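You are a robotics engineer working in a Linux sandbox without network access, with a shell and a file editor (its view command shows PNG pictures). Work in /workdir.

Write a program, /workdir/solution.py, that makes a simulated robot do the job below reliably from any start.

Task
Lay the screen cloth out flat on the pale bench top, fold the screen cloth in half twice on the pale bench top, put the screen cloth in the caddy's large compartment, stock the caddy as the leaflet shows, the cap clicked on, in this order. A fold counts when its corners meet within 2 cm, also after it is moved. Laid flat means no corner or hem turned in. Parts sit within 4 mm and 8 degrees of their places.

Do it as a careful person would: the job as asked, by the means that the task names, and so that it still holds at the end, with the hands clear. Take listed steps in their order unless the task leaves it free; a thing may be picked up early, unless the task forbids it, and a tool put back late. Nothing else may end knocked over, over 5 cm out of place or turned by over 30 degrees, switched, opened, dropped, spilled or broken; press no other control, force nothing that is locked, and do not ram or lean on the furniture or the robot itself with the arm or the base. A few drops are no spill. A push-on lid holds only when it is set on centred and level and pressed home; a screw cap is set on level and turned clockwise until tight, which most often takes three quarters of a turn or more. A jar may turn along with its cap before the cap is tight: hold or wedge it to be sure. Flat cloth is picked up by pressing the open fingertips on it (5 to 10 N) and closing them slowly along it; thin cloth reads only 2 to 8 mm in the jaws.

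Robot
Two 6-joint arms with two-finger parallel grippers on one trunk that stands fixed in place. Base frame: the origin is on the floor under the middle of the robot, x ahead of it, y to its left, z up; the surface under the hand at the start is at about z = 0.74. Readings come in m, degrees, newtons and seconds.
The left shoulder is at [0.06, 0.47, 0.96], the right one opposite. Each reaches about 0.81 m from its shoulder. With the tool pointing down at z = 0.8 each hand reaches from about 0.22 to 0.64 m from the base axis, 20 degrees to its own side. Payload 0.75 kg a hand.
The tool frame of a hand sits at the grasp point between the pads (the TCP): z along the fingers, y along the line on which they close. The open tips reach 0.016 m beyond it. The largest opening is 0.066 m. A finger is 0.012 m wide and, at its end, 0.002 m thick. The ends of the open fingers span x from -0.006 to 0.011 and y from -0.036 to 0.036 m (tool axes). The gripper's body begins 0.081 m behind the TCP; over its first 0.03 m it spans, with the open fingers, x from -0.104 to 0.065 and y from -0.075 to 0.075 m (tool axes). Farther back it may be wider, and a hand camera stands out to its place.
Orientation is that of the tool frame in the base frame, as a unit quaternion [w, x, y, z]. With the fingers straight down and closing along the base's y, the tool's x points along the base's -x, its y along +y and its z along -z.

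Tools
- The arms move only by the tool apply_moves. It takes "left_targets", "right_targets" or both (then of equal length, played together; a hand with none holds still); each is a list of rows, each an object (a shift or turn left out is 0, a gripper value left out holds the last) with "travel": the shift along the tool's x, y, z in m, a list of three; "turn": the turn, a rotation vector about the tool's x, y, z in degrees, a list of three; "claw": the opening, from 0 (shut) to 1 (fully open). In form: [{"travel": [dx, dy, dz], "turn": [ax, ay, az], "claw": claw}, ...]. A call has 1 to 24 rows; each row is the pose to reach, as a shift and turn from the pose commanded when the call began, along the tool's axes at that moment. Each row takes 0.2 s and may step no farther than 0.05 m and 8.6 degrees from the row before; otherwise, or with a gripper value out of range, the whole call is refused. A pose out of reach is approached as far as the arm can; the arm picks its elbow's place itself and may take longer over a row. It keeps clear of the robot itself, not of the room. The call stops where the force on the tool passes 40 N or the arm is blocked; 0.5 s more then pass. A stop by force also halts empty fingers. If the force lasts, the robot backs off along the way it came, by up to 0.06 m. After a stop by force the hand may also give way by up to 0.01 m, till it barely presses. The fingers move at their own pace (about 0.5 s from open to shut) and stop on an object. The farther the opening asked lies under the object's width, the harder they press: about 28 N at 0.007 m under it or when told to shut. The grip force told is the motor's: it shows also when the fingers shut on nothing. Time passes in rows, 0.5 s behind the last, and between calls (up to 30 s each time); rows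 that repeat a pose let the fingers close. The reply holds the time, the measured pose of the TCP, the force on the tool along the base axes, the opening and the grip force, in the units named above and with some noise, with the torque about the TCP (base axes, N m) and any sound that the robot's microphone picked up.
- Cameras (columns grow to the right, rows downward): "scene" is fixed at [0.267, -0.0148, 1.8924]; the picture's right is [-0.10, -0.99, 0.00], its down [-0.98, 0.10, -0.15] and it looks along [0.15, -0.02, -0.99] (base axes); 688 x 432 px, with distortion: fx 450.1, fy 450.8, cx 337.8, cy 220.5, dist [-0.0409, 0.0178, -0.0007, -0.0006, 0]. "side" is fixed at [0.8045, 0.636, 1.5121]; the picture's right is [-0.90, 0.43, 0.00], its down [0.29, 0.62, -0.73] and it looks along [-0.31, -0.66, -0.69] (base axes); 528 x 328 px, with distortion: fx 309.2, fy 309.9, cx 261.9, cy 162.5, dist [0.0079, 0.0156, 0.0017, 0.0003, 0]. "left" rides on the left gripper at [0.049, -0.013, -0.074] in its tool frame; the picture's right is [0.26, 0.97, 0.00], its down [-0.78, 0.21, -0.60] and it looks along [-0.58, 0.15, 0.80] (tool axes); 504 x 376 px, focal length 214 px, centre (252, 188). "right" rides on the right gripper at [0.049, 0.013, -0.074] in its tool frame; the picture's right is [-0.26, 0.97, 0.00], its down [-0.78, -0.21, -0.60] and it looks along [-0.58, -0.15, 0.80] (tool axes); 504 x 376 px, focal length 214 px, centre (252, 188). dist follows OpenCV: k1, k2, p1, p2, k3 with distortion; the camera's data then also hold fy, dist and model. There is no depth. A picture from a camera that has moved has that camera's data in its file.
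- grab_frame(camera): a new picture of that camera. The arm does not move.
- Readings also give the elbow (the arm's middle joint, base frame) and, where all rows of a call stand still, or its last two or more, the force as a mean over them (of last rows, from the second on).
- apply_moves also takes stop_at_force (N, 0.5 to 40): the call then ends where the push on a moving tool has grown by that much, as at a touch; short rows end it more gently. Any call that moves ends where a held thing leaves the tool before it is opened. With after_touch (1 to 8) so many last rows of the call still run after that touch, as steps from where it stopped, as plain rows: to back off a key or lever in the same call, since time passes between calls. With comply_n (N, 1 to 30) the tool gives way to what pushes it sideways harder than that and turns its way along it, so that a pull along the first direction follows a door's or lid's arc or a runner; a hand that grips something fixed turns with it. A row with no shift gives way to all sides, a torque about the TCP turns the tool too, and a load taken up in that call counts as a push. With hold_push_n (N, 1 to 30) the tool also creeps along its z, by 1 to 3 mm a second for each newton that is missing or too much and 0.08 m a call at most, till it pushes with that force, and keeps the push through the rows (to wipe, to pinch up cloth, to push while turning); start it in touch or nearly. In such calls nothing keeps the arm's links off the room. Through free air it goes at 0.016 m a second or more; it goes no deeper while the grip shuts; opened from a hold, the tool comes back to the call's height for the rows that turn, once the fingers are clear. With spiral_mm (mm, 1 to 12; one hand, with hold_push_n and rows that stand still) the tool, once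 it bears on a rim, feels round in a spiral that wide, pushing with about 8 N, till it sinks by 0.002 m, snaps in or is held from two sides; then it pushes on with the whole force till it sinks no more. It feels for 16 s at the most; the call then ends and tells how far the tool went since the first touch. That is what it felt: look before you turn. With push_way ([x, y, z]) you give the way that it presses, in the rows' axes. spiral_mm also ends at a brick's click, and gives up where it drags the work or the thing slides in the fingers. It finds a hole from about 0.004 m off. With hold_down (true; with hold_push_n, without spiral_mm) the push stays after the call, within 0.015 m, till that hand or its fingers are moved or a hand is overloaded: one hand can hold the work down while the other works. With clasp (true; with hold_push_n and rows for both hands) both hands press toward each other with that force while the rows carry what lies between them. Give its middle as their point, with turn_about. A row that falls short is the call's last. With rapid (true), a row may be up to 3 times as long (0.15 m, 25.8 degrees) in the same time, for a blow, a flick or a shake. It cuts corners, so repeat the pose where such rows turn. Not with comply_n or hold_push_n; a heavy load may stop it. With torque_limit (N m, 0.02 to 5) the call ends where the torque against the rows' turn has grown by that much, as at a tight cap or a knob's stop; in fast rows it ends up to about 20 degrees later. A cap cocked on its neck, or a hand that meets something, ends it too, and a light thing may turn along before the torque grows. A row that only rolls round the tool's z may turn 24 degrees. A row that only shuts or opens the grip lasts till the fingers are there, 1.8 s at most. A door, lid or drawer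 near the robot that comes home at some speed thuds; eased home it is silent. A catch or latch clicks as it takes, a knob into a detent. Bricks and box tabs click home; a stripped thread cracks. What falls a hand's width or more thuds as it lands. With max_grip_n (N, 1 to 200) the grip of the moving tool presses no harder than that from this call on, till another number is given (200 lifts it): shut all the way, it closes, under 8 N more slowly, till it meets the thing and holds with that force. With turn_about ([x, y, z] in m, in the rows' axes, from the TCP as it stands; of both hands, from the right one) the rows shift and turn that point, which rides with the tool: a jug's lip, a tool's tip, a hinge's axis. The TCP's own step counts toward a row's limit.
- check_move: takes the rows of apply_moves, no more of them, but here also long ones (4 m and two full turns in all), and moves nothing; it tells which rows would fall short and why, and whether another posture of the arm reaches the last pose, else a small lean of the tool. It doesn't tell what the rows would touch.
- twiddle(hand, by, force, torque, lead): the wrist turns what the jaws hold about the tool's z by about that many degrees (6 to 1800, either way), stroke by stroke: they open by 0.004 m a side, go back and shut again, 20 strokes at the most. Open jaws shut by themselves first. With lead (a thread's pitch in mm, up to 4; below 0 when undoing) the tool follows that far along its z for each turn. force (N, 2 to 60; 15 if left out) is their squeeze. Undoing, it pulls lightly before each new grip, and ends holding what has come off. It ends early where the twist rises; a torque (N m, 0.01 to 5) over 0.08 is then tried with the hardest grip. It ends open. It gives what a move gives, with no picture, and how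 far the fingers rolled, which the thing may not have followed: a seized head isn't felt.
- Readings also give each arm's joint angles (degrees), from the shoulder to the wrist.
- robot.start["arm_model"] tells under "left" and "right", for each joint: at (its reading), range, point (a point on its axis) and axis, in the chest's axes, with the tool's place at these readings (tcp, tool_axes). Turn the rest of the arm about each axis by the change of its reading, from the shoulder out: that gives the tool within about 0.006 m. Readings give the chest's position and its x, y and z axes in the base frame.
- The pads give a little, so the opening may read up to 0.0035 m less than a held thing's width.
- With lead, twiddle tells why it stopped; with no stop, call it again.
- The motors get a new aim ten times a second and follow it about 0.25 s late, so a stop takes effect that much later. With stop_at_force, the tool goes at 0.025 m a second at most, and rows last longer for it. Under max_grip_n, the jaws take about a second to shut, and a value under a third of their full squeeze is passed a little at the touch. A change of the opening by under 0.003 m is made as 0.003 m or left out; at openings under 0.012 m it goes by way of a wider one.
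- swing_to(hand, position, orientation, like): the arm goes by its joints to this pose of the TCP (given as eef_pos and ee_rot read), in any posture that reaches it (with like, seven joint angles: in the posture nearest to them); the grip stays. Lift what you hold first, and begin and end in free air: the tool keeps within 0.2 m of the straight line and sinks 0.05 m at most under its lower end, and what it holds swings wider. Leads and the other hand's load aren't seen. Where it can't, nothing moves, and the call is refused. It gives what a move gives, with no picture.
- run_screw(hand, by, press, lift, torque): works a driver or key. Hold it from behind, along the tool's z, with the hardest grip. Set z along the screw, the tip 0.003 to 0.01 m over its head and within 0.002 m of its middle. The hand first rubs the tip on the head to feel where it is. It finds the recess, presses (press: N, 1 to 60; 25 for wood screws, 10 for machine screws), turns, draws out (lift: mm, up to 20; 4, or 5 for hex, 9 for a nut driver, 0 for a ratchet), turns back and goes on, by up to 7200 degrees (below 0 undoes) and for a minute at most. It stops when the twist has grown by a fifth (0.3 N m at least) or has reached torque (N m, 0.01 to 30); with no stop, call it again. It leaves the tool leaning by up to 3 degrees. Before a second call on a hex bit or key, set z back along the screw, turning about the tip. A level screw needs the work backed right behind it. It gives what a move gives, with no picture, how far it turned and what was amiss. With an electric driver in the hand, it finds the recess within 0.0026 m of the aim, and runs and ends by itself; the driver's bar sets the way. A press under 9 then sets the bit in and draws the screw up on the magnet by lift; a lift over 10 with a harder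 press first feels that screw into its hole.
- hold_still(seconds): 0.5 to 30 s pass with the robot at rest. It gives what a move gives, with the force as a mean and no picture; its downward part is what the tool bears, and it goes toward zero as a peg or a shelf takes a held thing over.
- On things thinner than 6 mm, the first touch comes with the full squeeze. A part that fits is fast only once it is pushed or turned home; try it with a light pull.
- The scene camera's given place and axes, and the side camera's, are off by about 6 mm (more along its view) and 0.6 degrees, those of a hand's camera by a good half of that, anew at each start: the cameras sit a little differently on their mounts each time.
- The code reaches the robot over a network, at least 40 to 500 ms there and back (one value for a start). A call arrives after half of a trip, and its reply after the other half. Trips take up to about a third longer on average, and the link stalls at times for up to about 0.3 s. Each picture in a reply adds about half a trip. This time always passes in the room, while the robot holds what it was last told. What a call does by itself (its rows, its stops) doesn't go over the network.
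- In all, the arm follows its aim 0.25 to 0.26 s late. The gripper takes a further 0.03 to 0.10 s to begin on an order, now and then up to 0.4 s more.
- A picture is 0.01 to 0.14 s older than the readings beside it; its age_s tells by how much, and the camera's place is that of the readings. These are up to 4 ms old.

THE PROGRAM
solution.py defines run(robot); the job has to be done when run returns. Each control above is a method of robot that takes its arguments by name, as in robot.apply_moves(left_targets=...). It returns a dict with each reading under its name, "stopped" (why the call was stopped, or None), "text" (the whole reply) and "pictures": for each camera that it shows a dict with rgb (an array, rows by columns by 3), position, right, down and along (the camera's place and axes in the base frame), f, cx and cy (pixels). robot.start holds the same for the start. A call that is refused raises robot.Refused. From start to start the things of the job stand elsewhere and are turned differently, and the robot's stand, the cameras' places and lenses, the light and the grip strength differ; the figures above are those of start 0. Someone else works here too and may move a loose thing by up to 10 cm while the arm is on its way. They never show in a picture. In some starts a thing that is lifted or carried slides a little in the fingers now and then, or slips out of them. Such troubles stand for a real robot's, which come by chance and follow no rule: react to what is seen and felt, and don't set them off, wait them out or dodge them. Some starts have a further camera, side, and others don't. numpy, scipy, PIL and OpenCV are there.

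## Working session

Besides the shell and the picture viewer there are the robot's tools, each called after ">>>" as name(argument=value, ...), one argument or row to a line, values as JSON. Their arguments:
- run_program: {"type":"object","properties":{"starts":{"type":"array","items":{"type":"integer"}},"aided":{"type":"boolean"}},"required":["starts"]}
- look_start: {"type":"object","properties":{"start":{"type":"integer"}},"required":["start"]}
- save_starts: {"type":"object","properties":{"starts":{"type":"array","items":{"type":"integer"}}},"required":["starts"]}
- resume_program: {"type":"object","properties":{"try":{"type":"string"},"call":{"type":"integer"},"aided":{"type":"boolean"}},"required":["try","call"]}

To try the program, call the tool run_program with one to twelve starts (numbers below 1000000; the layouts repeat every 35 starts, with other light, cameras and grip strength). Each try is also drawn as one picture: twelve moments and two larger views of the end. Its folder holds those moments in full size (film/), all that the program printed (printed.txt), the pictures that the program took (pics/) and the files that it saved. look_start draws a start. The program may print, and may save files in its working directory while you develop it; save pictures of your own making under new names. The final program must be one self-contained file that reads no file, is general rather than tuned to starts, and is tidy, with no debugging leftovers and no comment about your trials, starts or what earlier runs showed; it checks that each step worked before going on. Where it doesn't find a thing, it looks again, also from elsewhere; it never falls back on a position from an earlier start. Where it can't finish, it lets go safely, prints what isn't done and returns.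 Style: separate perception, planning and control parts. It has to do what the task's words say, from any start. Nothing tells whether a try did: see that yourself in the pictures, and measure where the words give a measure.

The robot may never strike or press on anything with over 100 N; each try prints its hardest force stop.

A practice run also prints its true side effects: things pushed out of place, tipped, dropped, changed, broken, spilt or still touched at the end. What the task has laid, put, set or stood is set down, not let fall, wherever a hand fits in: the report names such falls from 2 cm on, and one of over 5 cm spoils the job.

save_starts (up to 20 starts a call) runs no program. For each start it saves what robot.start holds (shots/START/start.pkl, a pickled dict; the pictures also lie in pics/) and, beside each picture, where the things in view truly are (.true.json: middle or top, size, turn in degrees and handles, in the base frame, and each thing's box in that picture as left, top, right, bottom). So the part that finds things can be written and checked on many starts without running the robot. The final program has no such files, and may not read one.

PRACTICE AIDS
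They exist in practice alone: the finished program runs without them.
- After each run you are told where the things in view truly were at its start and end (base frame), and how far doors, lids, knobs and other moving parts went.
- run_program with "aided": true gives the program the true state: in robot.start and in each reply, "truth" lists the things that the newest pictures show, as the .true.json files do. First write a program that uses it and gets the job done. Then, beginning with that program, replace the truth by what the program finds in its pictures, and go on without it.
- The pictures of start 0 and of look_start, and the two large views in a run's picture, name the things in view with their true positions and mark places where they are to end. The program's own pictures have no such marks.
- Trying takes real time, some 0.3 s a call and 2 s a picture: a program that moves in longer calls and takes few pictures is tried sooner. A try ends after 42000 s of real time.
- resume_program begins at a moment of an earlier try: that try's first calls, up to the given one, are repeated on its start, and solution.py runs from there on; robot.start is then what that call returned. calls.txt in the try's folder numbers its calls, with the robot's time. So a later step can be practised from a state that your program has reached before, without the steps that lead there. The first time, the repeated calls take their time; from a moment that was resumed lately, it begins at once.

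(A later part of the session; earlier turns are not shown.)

```bash
cd /workdir/src; cat 22_cloth_view.py; cd ../dev; python3 a43.py 084 | tail -5; python3 a44.py 084 | tail -30
```

```text
# ======================================================================================
# Perception: the cloth's outline
# ======================================================================================

CLOTH_SIDE = 0.294
CLOTH_Z = BENCH_Z + 0.002
CURL, TUCK = 0.004, 0.02          # the leeway for a corner that curls, and for one that is turned in


def yellowness(view):
    """How much less blue than the bench top each warm pixel is: 0 on the wood, up to 0.6 on the cloth."""
    if "yellow" not in view.cache:
        tint = tints(view)
        warm = (tint[..., 0] > -0.16) & (tint[..., 0] < 0.24) & (tint[..., 2] > -1.3)
        view.cache["yellow"] = (1 - np.exp(-tint[..., 1])) * warm
    return view.cache["yellow"]


def cloth_mask(view, grid, z=CLOTH_Z):
    """The cloth on a map. Its sheen makes some folds pale, so the border is set by the yellow next to it."""
    yellow = remap(yellowness(view), grid.pixels(view, z))
    pixel = (view.pose.place[2] - z) / view.focal[0] / grid.cell
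    rough = yellow > 0.13
    mask = shrink(rough, 2.2 * pixel) | (rough & (yellow > 0.5 * cv2.dilate(yellow, disc(2.5 * pixel))))
    return grow(shrink(mask, 0.002 / grid.cell), 0.002 / grid.cell), yellow


def polygon_area(points):
    x, y = points.T
    return 0.5 * float(x @ np.roll(y, -1) - y @ np.roll(x, -1))


def resampled(ring, step):
    """Evenly spaced points along a closed line."""
    ring = np.vstack([ring, ring[:1]])
    way = np.r_[0, np.cumsum(length(np.diff(ring, axis=0)))]
    marks = np.linspace(0, way[-1], max(int(way[-1] / step), 8), endpoint=False)
    return np.stack([np.interp(marks, way, ring[:, k]) for k in range(2)], -1)


def crossing(*lines):
    """Where the straight lines through two sets of points meet."""
    normals = np.array([np.linalg.svd(points - points.mean(0))[2][1] for points in lines])
    return np.linalg.lstsq(normals, [normal @ points.mean(0) for normal, points in zip(normals, lines)], rcond=None)[0]


class Outline:
    """The cloth's outline on the bench, anticlockwise."""
    STEP = 0.002

    def __init__(self, points):
        self.points = resampled(points if polygon_area(points) > 0 else points[::-1], self.STEP)
        self.area = polygon_area(self.points)
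        self.share = self.area / CLOTH_SIDE ** 2
        moments = cv2.moments(self.points.astype(np.float32) * 1000)
        self.middle = np.array([moments["m10"], moments["m01"]]) / moments["m00"] / 1000

    def along(self, index, way):
        """The point so far along the outline from the point with that index."""
        return self.points[(index + int(round(way / self.STEP))) % len(self.points)]

    def nearest(self, point):
        return int(length(self.points - point[:2]).argmin())

    def depth(self, points):
        """How far inside the outline each point lies; negative outside."""
        ring = (self.points * 1000).astype(np.float32)
        return np.array([cv2.pointPolygonTest(ring, (float(x), float(y)), True)
                         for x, y in np.atleast_2d(points)[:, :2] * 1000]) / 1000

    def angles(self, span):
        """The inner angle at each point, between the points span before and behind it."""
        index = np.arange(len(self.points))
        back, ahead = self.along(index, -span) - self.points, self.along(index, span) - self.points
        return np.degrees(np.arctan2(ahead[:, 0] * back[:, 1] - ahead[:, 1] * back[:, 0], (back * ahead).sum(1))) % 360

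    def tips(self, span=0.03, widest=135):
        """The indices of the outline's sharp points, sharpest first."""
        angles, reach = self.angles(span), int(span / self.STEP)
        around_each = np.min([np.roll(angles, shift) for shift in range(-reach, reach + 1)], axis=0)
        return sorted(np.flatnonzero((angles <= around_each) & (angles < widest)), key=lambda i: angles[i])

    def outward(self, index, span=0.03):
        """The direction in which the outline points at a tip, or faces on an edge."""
        chord = unit(self.points[index] - self.along(index, -span)) + unit(self.along(index, span) - self.points[index])
        return unit([chord[1], -chord[0]])

    def bulge(self, first, second):
        """How far the outline strays from the straight line between two of its points, on the straighter side."""
        low, high = sorted((first, second))
        along = unit(self.points[high] - self.points[low])
        off = abs((self.points - self.points[low]) @ [-along[1], along[0]])
        return float(min(off[low:high + 1].max(), np.r_[off[high:], off[:low + 1]].max()))

    def corners(self):
        """The indices of the four points that lie farthest into the corners of the smallest box round the outline."""
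        angle = cv2.minAreaRect(self.points.astype(np.float32) * 1000)[2]
        return [int((self.points @ direction(angle + 45 + 90 * k)).argmax()) for k in range(4)]

    def box(self):
        """The width and the length of the smallest box round the outline."""
        return np.sort(cv2.minAreaRect(self.points.astype(np.float32) * 1000)[1]) / 1000

    def spread(self, way):
        """How widely the outline is spread in a direction."""
        return float(np.std(self.points @ way))

    def stretch(self, index, first, last):
        """The points from so far to so far along the outline from the point with that index."""
        return self.points[(index + np.arange(int(first / self.STEP), int(last / self.STEP) + 1)) % len(self.points)]

    def full_corner(self, index, near=0.035, far=0.09):
        """Where the straight stretches of outline before and behind a corner would meet."""
        return crossing(self.stretch(index, -far, -near), self.stretch(index, near, far))

    def frame(self):
        """The corners of the four straight lines through the middles of the sides."""
        corners, count = self.corners(), len(self.points)
        spans = [(after - index) % count * self.STEP for index, after in zip(corners, np.roll(corners, -1))]
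        sides = [self.stretch(index, 0.17 * span, 0.83 * span) for index, span in zip(corners, spans)]
        return np.array([crossing(sides[k - 1], sides[k]) for k in range(4)])

    def weave(self):
        """The ends of five lines from side to side, in each of the two directions of the weave."""
        frame, lines = self.frame(), []
        for a, b, c, d in (frame, np.roll(frame, 1, 0)):
            for ends in np.linspace([a, d], [b, c], 11)[1::2]:
                lines.append(ends + self.depth(ends)[:, None] * unit(ends - ends[::-1]))
        return np.reshape(lines, (2, 5, 2, 2))

    def side_facing(self, way):
        """The middle of the side that faces a direction, and the way in from there."""
        frame = self.frame()
        sides = [((frame[k] + frame[k - 1]) / 2, direction(heading(frame[k] - frame[k - 1]) + 90)) for k in range(4)]
        return min(sides, key=lambda side: side[1] @ way)

    def full_corners(self):
        return np.array([self.full_corner(index) for index in self.corners()])

    def sides(self):
        """The lengths of the sides between those corners, and how far the outline strays from each."""
        corners = self.corners()
        pairs = list(zip(corners, corners[1:] + corners[:1]))
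        return np.array([(length(self.points[a] - self.points[b]), self.bulge(a, b)) for a, b in pairs]).T


def lies_flat(cloth, leeway=0.0):
    """Whether the outline is that of the whole square, with all its hems out and its corners short by the leeway at most."""
    corners = cloth.full_corners()
    return (cloth.share > 0.93 and length(corners - np.roll(corners, 1, 0)).min() > CLOTH_SIDE - 0.017
            and cloth.depth(corners).min() > -0.0085 - leeway and cloth.sides()[1].max() < 0.012 + leeway)


def lies_folded(cloth, folds, leeway=0.0):
    """Whether the outline is that of the square folded in half so often; a layer that is out of line widens or skews it."""
    size, corners = np.array([CLOTH_SIDE / 2, CLOTH_SIDE / folds]), cloth.full_corners()
    sides = np.sort(length(corners - np.roll(corners, 1, 0))) - np.repeat(size, 2)
    diagonal = length(corners[:2] - corners[2:]).max() - length(size)
    most = (0.007, 0.0105)[folds - 1] + leeway
    return (-0.014 - leeway < sides.min() and sides.max() < most and -0.004 - leeway < diagonal < most - 0.001
            and cloth.depth(corners).min() > -0.0115 - leeway and abs(cloth.share * 2 ** folds - 1) < 0.07 + 8 * leeway)


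def see_cloth(view, floor_at, z=CLOTH_Z):
    """The outline of the largest yellow patch on the bench, or None."""
    grid = Grid(np.array([0.1, -0.75]), np.array([0.9, 0.65]), 0.001)
    mask, yellow = cloth_mask(view, grid, z)
    patches = [patch for patch in blobs(mask, smallest=6000)
               if np.percentile(yellow[patch], 90) > 0.25 and (floor_at(grid.xy[patch]) > 0).mean() > 0.6]
    if not patches:
        return None
    ring = max(cv2.findContours(patches[0].astype(np.uint8), cv2.RETR_EXTERNAL, cv2.CHAIN_APPROX_NONE)[0], key=len)
    return Outline(grid.place(ring[:, 0, ::-1].astype(float)))
084_59 f34 L209 sh 0.63>0.76 | l x286 y -73 gain  38 fin   5 off [7, 0, 5] F[5, -10, -1] | r x558 y-106 gain  47 fin  14 off [-5, 13, 7] F[-12, -6, 7]
084_59 f49 L387 sh 0.92>0.95 | l x524 y   4 gain  11 fin  13 off [-4, -8, 8] F[7, -9, 0] | r x355 y-329 gain  13 fin  16 off [2, 3, 3] F[4, 3, 0]
084_67 f8  L349 sh 0.70>0.73 | l x405 y  67 gain   7 fin  19 off [7, -4, 6] F[7, -8, -1] | r x622 y-176 gain   6 fin  10 off [-2, 12, 8] F[-8, -2, 7]
084_67 f34 L283 sh 0.86>0.88 | l x537 y 130 gain   6 fin   9 off [2, -5, 8] F[4, -4, -1] | r x540 y-144 gain   8 fin  11 off [0, 7, 8] F[10, 8, 1]
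084_67 f49 L204 sh 0.69>0.86 | r x323 y  59 gain  63 fin   9 off [8, 1, 7] F[4, 9, 0] | l x597 y  60 gain  29 fin  11 off [-1, -7, 8] F[-11, 7, 5]
084_59 F  4 | v 141 149 141 152 | in   8   0   3  -5 | z   6   1   6   1 | miss   6   6   4   5 | d   4   1   1 ;  -1  -1   4 | out 143 146 297 301 dg 335 miss   6
084_43 T  4 | v 147 143 146 140 | in  -2   1  -3   3 | z   1   1   1   1 | miss   4   5   2   3 | d  -2   4   2 ;   0   2   1 | out 148 150 290 294 dg 329 miss   4
084_46 T  4 | v 144 144 139 150 | in  -1   3   2  -4 | z   1   1   2   2 | miss   4   9   4   1 | d   1  -2   2 ;  -4   2   2 | out 144 150 293 295 dg 329 miss   7
084_51 T  5 | v 146 138 140 137 | in   4   4  -6   4 | z  16   1   1   4 | miss   8   9   0   6 | d   0   1   5 ;  -4  -2   2 | out 144 147 295 298 dg 333 miss   9
084_43 T  5 | v 146 142 145 144 | in  -3   2   3   7 | z   1   2   6   2 | miss   3   5   6   6 | d   3   3   2 ;  -4   4   2 | out 146 148 294 295 dg 332 miss   5
084_43 T  5 | v 148 141 146 144 | in  -2  -1   0   7 | z   8   2   6   1 | miss   5   3   3   7 | d   1   3   5 ;  -1   0   4 | out 147 149 289 295 dg 328 miss   5
084_48 T  5 | v 142 151 145 143 | in   7   6  -4  -7 | z   5   1   1   3 | miss   5   6   5   2 | d  -1   3   5 ;   2   5   2 | out 145 147 297 299 dg 334 miss   5
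084_51 T  6 | v 147 140 145 138 | in   1   2  -3   8 | z  10   1   1  10 | miss   8   7   2   8 | d   2   1   2 ;  -3  -4   4 | out 146 146 294 297 dg 332 miss   7
084_44 T  6 | v 143 141 143 148 | in  -3   5  -2  -6 | z  13   1   1   4 | miss   3  10   1  -1 | d   6  -1   2 ;   1   4   1 | out 144 148 293 295 dg 330 miss   6
084_67 T  7 | v 138 147 141 147 | in   2  -3   5  -3 | z   4   3   1   2 | miss   5   4   5  -1 | d  -1   5   6 ;  -2   0   1 | out 146 149 290 295 dg 328 miss   4
084_47 T  8 | v 144 144 146 147 | in  -2  -3  -1  -1 | z   3   8   5   1 | miss   1   2   1   2 | d   0   4   7 ;  -2   1   0 | out 145 146 294 294 dg 329 miss   4
084_41 T  9 | v 145 139 142 147 | in  -1   9   0   5 | z   1   2   1  11 | miss   3  12   4   3 | d   3  -1   3 ;  -1   7   7 | out 146 146 287 295 dg 327 miss   7
084_59 F 10 | v 139 147 140 148 | in   6   6   5  -7 | z   1   1  15   1 | miss   3  12   4   3 | d   9  -5  -3 ;   7   0   1 | out 146 148 296 302 dg 335 miss   4
084_46 T 11 | v 146 143 144 148 | in  -1 -10   5   2 | z   3   6   4   2 | miss   3   1   6   5 | d   4  -3   9 ;  -4   4  10 | out 147 148 292 296 dg 332 miss   5
084_64 T 11 | v 149 143 136 147 | in  -3   2   7  -2 | z   5   6   8   1 | miss   1   7   6   2 | d   3   0   6 ;   3   3  11 | out 148 149 294 295 dg 332 miss   6
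084_47 T 12 | v 143 148 148 136 | in  -1  -4   2   6 | z   6   3   1   8 | miss   2   2   3   7 | d   1   3   4 ;  -5  -5  10 | out 145 145 294 294 dg 328 miss   5
084_48 T 12 | v 144 137 146 142 | in   1  12  -5  -6 | z   1   7   7   1 | miss   0   7   3   4 | d   5  -9   8 ;   0   6   4 | out 144 145 296 296 dg 332 miss   4
084_56 T 16 | v 141 138 143 142 | in   0   9   1   2 | z   1   1   6   1 | miss   2  11   2   7 | d  -2 -13 -10 ;  -9   0   5 | out 146 147 296 296 dg 330 miss   8
084_50 T 19 | v 141 139 144 141 | in   2   9  -1  -6 | z   1  14   1   3 | miss   3   6   5   2 | d  11  -4  15 ;   6   6   3 | out 146 147 295 295 dg 334 miss   7
084_50 F 22 | v 139 152 145 143 | in   6   2   2  -1 | z   1   3   1   1 | miss   6   5   6   7 | d   9  20   1 ;  12  -2   7 | out 144 146 295 303 dg 336 miss  15
084_44 F 28 | v 145 142 141 143 | in   2   1   1   2 | z  11   1   2   7 | miss   6   7   4   6 | d -13 -25   0 ; -17   0  10 | out 145 149 287 308 dg 339 miss  18
084_41 F 43 | v 149 144 144 147 | in  -4   4   3   1 | z   4  12   3   1 | miss   2   5   7   3 | d  -3   1  13 ;  11  42   4 | out 144 154 290 298 dg 330 miss   7
```

```bash
cd /workdir/dev; cat f2.py; python3 f2.py 084; cat z.py
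```

```text
import sys,glob,re
for d in sorted(glob.glob('/workdir/runs/%s_start*'%sys.argv[1]),key=lambda s:int(s.split('start')[1])):
    on=False
    for l in open(d+'/log.txt'):
        if 'F2 plan' in l: on=True; print(d.split('start')[1],l.split()[0][1:],end=': '); n=0
        elif not on: continue
        elif 'pinched' in l: print('P%.0f'%(1e4*float(re.search(r', (0\.\d+), \[',l)[1])),end=' ')
        elif '] hold' in l and n==0: print('h%.0f'%(1e4*float(l.split('[')[-1][:-2].split(',')[0])),end=' ')
        elif '] ridge' in l: w=l.split(); print('%s%.0f:%.0f'%('L'*(w[3]=='left'),1000*float(w[-2]),1e4*float(w[-1])),end=' ')
        elif 'LAYERS' in l:
            s=re.sub(r'\[ ','[',re.sub(' +',' ',l.split('LAYERS')[1].split('top')[0]))
            if n==0 or s!=last: print('\n     ' if n==0 else ' >',s,end='')
            n+=1; last=s
        elif 'STEP' in l or 'MISHAP' in l: on=False; print(' OK' if 'True' in l else '')
41 356: P40 h36 # z.py cols file... : c*.pkl -> zoomed top view round the cloth with true corners; jpg as is
from a23 import *
from PIL import Image
import os
def zoomed(f,half=float(os.environ.get("H",0.17))):
    cell=half/189
    b,V,d=loadc(f); m=b.cloth.middle; g=Grid(m-half,m+half,cell)
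    im=np.clip(cv2.remap(V.rgb.astype(np.float32),g.pixels(V,BENCH_Z+0.005),None,cv2.INTER_CUBIC),0,255).astype(np.uint8)
    for k,c in enumerate(d['truth'].get('screen cloth',{}).get('own_corners',[])):
        p=tuple(int(v) for v in g.index(np.array(c))[::-1]); cv2.circle(im,p,3,(255,0,0),1); cv2.putText(im,str(k),(p[0]+4,p[1]-4+10*(k%2)),0,.4,(255,0,0),1)
    return im
cols=int(sys.argv[1]); ims=[]
for pat in sys.argv[2:]:
    for f in sorted(glob.glob('/workdir/runs/'+pat)):
        im=zoomed(f) if f.endswith('.pkl') else np.array(Image.open(f).convert('RGB'))
        s=min(376/im.shape[0],504/im.shape[1]); im=cv2.resize(im,None,fx=s,fy=s,interpolation=cv2.INTER_AREA)
        cv2.putText(im,'/'.join(f.split('/')[-2:])[:-4],(3,12),0,.42,(0,0,255),1); ims.append(im)
rows=[]
for i in range(0,len(ims),cols):
    rows.append(np.hstack([np.pad(x,((0,378-x.shape[0]),(0,2),(0,0))) for x in ims[i:i+cols]]))
W=max(r.shape[1] for r in rows); os.makedirs('/workdir/view',exist_ok=True)
Image.fromarray(np.vstack([np.pad(r,((0,0),(0,W-r.shape[1]),(0,0))) for r in rows])).save('/workdir/view/a.png')Traceback (most recent call last):
  File "/workdir/dev/f2.py", line 9, in <module>
    elif '] ridge' in l: w=l.split(); print('%s%.0f:%.0f'%('L'*(w[3]=='left'),1000*float(w[-2]),1e4*float(w[-1])),end=' ')
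                                                                                   ~~~~~^^^^^^^
ValueError: could not convert string to float: 'top'
```

```bash
cd /workdir/runs; grep -h MISHAP 084_*/log.txt | sed 's/^\[[^]]*\] //' | cut -c1-110 | sort | uniq -c | sort -rn; grep -n -B6 -A3 "STOPPED [^N]" 084_start59/log.txt | cut -c1-300
```

```text
     27 MISHAP the fingers have not caught the cloth
      7 MISHAP fold it in half again the cloth does not lie as it should
      5 MISHAP fold it in half the cloth does not lie as it should
      4 MISHAP the fingers do not bear on the bench as they should
      1 MISHAP the pump cap is not in the fingers
      1 MISHAP the air bulb is not where it was
      1 MISHAP a hand met something on its way to the cloth
12-[68 t157] take air bulb left 0 300 345 seen ([307.2, 28.7, 744.0], 0, 0.87) TRUE([314.0, 28.0] foot 744.0 tilt 0)
13-[73 t167] gripped 0.0428 TRUE([314.0, 28.0] foot 744.0 tilt 0)
14-[75 t168] inspect shift [-0.6, 0.9, 0.8] tilt 0.2 score 0.73 foot [309.2, 26.7, 783.6] w 0.0409 TRUE([315.0, 26.0] foot 784.0 tilt 1)
15-[78 t177] inspect shift [-0.7, -0.0, 0.8] tilt 0.2 score 0.73 foot [319.7, 366.9, 783.0] w 0.0409 TRUE([327.0, 365.0] foot 781.0 tilt 1)
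16-[80 t180] inspect shift [-0.0, 0.1, 0.4] tilt 0.1 score 0.72 foot [319.4, 367.4, 755.4] w 0.0409 TRUE([327.0, 365.0] foot 754.0 tilt 1)
17-[84 t187] down [0.7, -0.7, 2.5] [-4.   2.2 16.7] TRUE([327.0, 363.0] foot 739.0 tilt 3)
18:[85 t187] NOTE apply_moves stopped in row 1 (left hand): the force on the tool passed its limit at 40 N (the readings are from after the stop); the commanded pose is now the measured one STOPPED stopped in row 1 (left hand): the force on the tool passed its limit at 40 N (the readings are from af
19-[88 t191] hand sees air bulb [316.9, 365.1, 740.0] tilt 0 col 0.92 crisp 0.80 TRUE([324.0, 364.0] foot 740.0 tilt 0)
20-[88 t191] set [318.0, 366.0, 740.0] TRUE([324.0, 364.0] foot 740.0 tilt 0)
21-[91 t197] f0 corners [[583, 122, 741], [545, 143, 746], [423, 213, 741], [431, -8, 741]] gaps [44, 184, 200, 141, 189, 221] open 0.3 top 0.808 
```

```bash
cd /workdir/dev; cat > f2.py <<'E'
import sys,glob,re
for d in sorted(glob.glob('/workdir/runs/%s_start*'%sys.argv[1]),key=lambda s:int(s.split('start')[1])):
    on=False
    for l in open(d+'/log.txt'):
        if 'F2 plan' in l: on=True; print(d.split('start')[1],l.split()[0][1:],l.split('F2 plan')[1].strip(),end=': '); n=0
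        elif not on: continue
        elif 'pinched' in l: print('P%.0f'%(1e4*float(re.search(r', (0\.\d+), \[',l)[1])),end=' ')
        elif '] hold' in l and n==0: print('h'+'/'.join('%.0f'%(1e4*float(x)) for x in l.split('[')[-1][:-2].split(',')),end=' ')
        elif 'LAYERS' in l:
            s=re.sub(r'\[ ','[',re.sub(' +',' ',l.split('LAYERS')[1].strip()))
            if n==0 or s!=last: print('\n     ',s,end='')
            n+=1; last=s
        elif 'STEP' in l or 'MISHAP' in l: on=False; print(' OK' if 'True' in l else '')
E
python3 f2.py 084; ls /workdir/runs/084_start43 | grep -v "^c\|_top" | head -60
```

```text
41 356 [383.8, -30.6] -17 [35, -2] [[346.7, -56.5], [460.3, -74.5]] -99: P40 h36 h36/40 
      u [142 149 149 145] v [67 55 63 61] z [1 1 8 13] max 14 top 0.759 share 1.01 [150.4, 151.4]
      u [145 153 151 148] v [68 56 63 61] z [1 1 8 13] max 14 top 0.76 share 1.02 [150.4, 152.1] OK
43 255 [384.4, -45.6] -27 [30, -7] [[338.0, -73.7], [448.0, -107.3]] -107: P30 h27 h27/42 
      u [147 153 154 149] v [54 47 57 60] z [1 1 7 7] max 15 top 0.764 share 1.04 [155.0, 156.0]
      u [148 154 153 149] v [63 56 65 68] z [1 1 8 8] max 14 top 0.763 share 1.06 [155.6, 156.3]
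43 683 [387.7, -46.1] -26 [30, -7] [[338.0, -73.7], [448.0, -107.3]] -107: P23 h23 h23/30 
      u [159 89 110 164] v [66 -78 -64 71] z [2 6 1 9] max 167 top 0.784 share 1.45 [175.2, 253.4]
      u [144 113 130 148] v [45 -112 -93 51] z [2 6 1 9] max 167 top 0.784 share 1.45 [175.2, 253.4]
43 857 [382.0, -45.8] -26 [30, -7] [[338.0, -73.7], [448.0, -107.3]] -107: P80 h27 h27/27 
      u [135 140 167 142] v [63 -177 -10 57] z [1 5 1 4] max 240 top 0.778 share 1.34 [165.5, 242.0]
      u [135 140 167 142] v [64 -177 -9 57] z [1 5 1 4] max 240 top 0.778 share 1.34 [166.1, 241.7]
44 343 [405.0, -42.1] -25 [30, -7] [[371.5, -71.7], [481.5, -105.3]] -107: P47 h47 h47/47 
      u [142 149 152 145] v [70 62 66 64] z [1 1 2 5] max 10 top 0.754 share 1.01 [149.4, 151.9]
      u [144 150 153 145] v [72 65 69 66] z [1 1 2 5] max 10 top 0.754 share 1.02 [149.5, 154.1] OK
46 306 [379.8, -1.1] -34 [30, -7] [[344.7, -79.5], [458.3, -97.5]] -99: P52 h52 h49/47 
      u [141 149 152 147] v [76 69 70 65] z [1 6 8 18] max 21 top 0.761 share 1.03 [151.3, 152.9]
      u [143 151 155 148] v [75 69 70 66] z [1 6 8 18] max 20 top 0.761 share 1.04 [153.1, 154.2] OK
46 560 [380.8, -1.9] -35 [30, -7] [[344.7, -79.5], [458.3, -97.5]] -99: P44 h42 h42/44 
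      u [144 149 152 148] v [73 70 67 68] z [1 5 11 12] max 14 top 0.754 share 1.03 [150.5, 153.4]
      u [148 152 154 148] v [73 69 67 68] z [1 5 11 12] max 13 top 0.755 share 1.03 [150.3, 154.0] OK
47 331 [399.5, -43.0] -25 [30, -7] [[344.5, -96.7], [454.5, -130.3]] -107: P34 h31 h31/43 
      u [143 156 155 148] v [67 60 62 70] z [4 3 6 17] max 19 top 0.759 share 1.02 [149.4, 153.2]
      u [147 159 158 150] v [67 59 62 70] z [4 3 6 16] max 19 top 0.758 share 1.03 [150.4, 154.3] OK
47 806 [402.7, -44.0] -25 [30, -7] [[344.5, -96.7], [454.5, -130.3]] -107: P34 h34 h34/43 
      u [142 151 151 149] v [64 64 64 66] z [1 1 7 12] max 13 top 0.755 share 1.00 [148.1, 151.2]
      u [146 154 154 150] v [64 65 65 68] z [1 1 8 12] max 12 top 0.754 share 1.01 [148.4, 152.5] OK
48 341 [386.1, -56.6] -26 [30, -7] [[365.7, -84.0], [479.3, -102.0]] -99: P50 h47 h47/53 
      u [135 144 145 132] v [74 65 71 66] z [2 4 6 14] max 16 top 0.761 share 1.01 [149.3, 151.2]
      u [136 144 146 133] v [73 64 69 63] z [2 4 6 14] max 17 top 0.758 share 1.03 [149.8, 153.2] OK
48 657 [385.0, -60.0] -27 [30, -7] [[365.7, -84.0], [479.3, -102.0]] -99: P31 h31 h31/90 
      u [124 180 182 147] v [69 -33 -55 54] z [4 1 1 1] max 138 top 0.776 share 1.23 [185.6, 189.7]
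      u [124 180 182 147] v [70 -33 -55 54] z [4 1 1 1] max 138 top 0.776 share 1.23 [185.6, 189.7]
50 937 [392.0, -20.9] -34 [30, -7] [[357.2, -94.5], [470.8, -112.5]] -99: P32 h32 h32/42 
      u [132 135 149 138] v [75 49 67 57] z [1 1 2 19] max 26 top 0.759 share 1.03 [153.0, 153.2]
      u [136 139 151 138] v [76 50 67 58] z [1 1 4 20] max 26 top 0.76 share 1.04 [152.5, 155.1] OK
51 677 [395.4, -55.6] -26 [30, -7] [[373.7, -81.5], [487.3, -99.5]] -99: P48 h44 h44/115 
      u [125 143 168 156] v [70 63 27 47] z [1 1 1 10] max 61 top 0.757 share 1.11 [166.5, 167.3]
      u [125 143 168 156] v [70 63 27 47] z [1 1 1 10] max 61 top 0.757 share 1.11 [166.0, 168.3]
51 930 [396.2, -54.6] -27 [30, -7] [[373.7, -81.5], [487.3, -99.5]] -99: P44 h44 h44/67 
      u [132 143 144 144] v [66 65 62 62] z [5 3 4 11] max 14 top 0.758 share 1.01 [149.1, 151.7]
      u [144 153 150 144] v [64 62 60 61] z [1 1 4 12] max 14 top 0.759 share 1.00 [148.5, 152.5] OK
56 706 [405.0, -48.3] -27 [30, -7] [[382.0, -71.7], [492.0, -105.3]] -107: P32 h28 h28/42 
      u [130 151 147 142] v [66 55 59 50] z [1 3 18 8] max 25 top 0.764 share 0.98 [147.8, 153.9]
      u [138 154 150 144] v [63 53 59 51] z [1 4 18 8] max 22 top 0.761 share 1.01 [149.9, 157.1]
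64 528 [430.2, -66.2] -18 [35, -2] [[407.0, -84.2], [517.0, -117.8]] -107: P47 h47 h47/44 
      u [145 147 152 148] v [70 63 66 64] z [1 6 9 16] max 16 top 0.757 share 1.03 [152.3, 152.5]
      u [147 149 153 147] v [74 67 70 67] z [1 7 10 17] max 17 top 0.757 share 1.03 [151.0, 153.5] OK
67 415 [395.7, -29.5] -18 [40, 3] [[380.2, -56.5], [493.8, -74.5]] -99: P21 h21 h21/60 
      u [150 167 141 142] v [49 37 75 77] z [1 1 1 9] max 48 top 0.767 share 1.07 [162.0, 172.6]
      u [150 167 141 142] v [49 37 75 77] z [1 1 1 9] max 48 top 0.767 share 1.07 [161.7, 172.5]
film
film.png
k054_held.pkl
k056_held.pkl
k058_held.pkl
k077_held.pkl
k080_held.pkl
k082_held.pkl
k102_held.pkl
k104_held.pkl
k106_held.pkl
log.txt
pics
printed.txt
ready.pkl
s054_held.jpg
s056_held.jpg
s058_held.jpg
s077_held.jpg
s080_held.jpg
s082_held.jpg
s102_held.jpg
s104_held.jpg
s106_held.jpg
s266_ridge_r.jpg
s267_ridge_s.jpg
s695_ridge_r.jpg
s696_ridge_s.jpg
s869_ridge_r.jpg
s870_ridge_s.jpg
solution.py
st1_217.pkl
st1_646.pkl
st1_810.pkl
st2_255.pkl
st2_683.pkl
st2_857.pkl
```

```bash
cd /workdir/dev; rm -f ../view/a.png; python3 z.py 4 '084_start43/s*ridge*' '084_start48/s*ridge*' '084_start51/s*ridge*' '084_start67/s*ridge*'
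```

```text
(no output)
```

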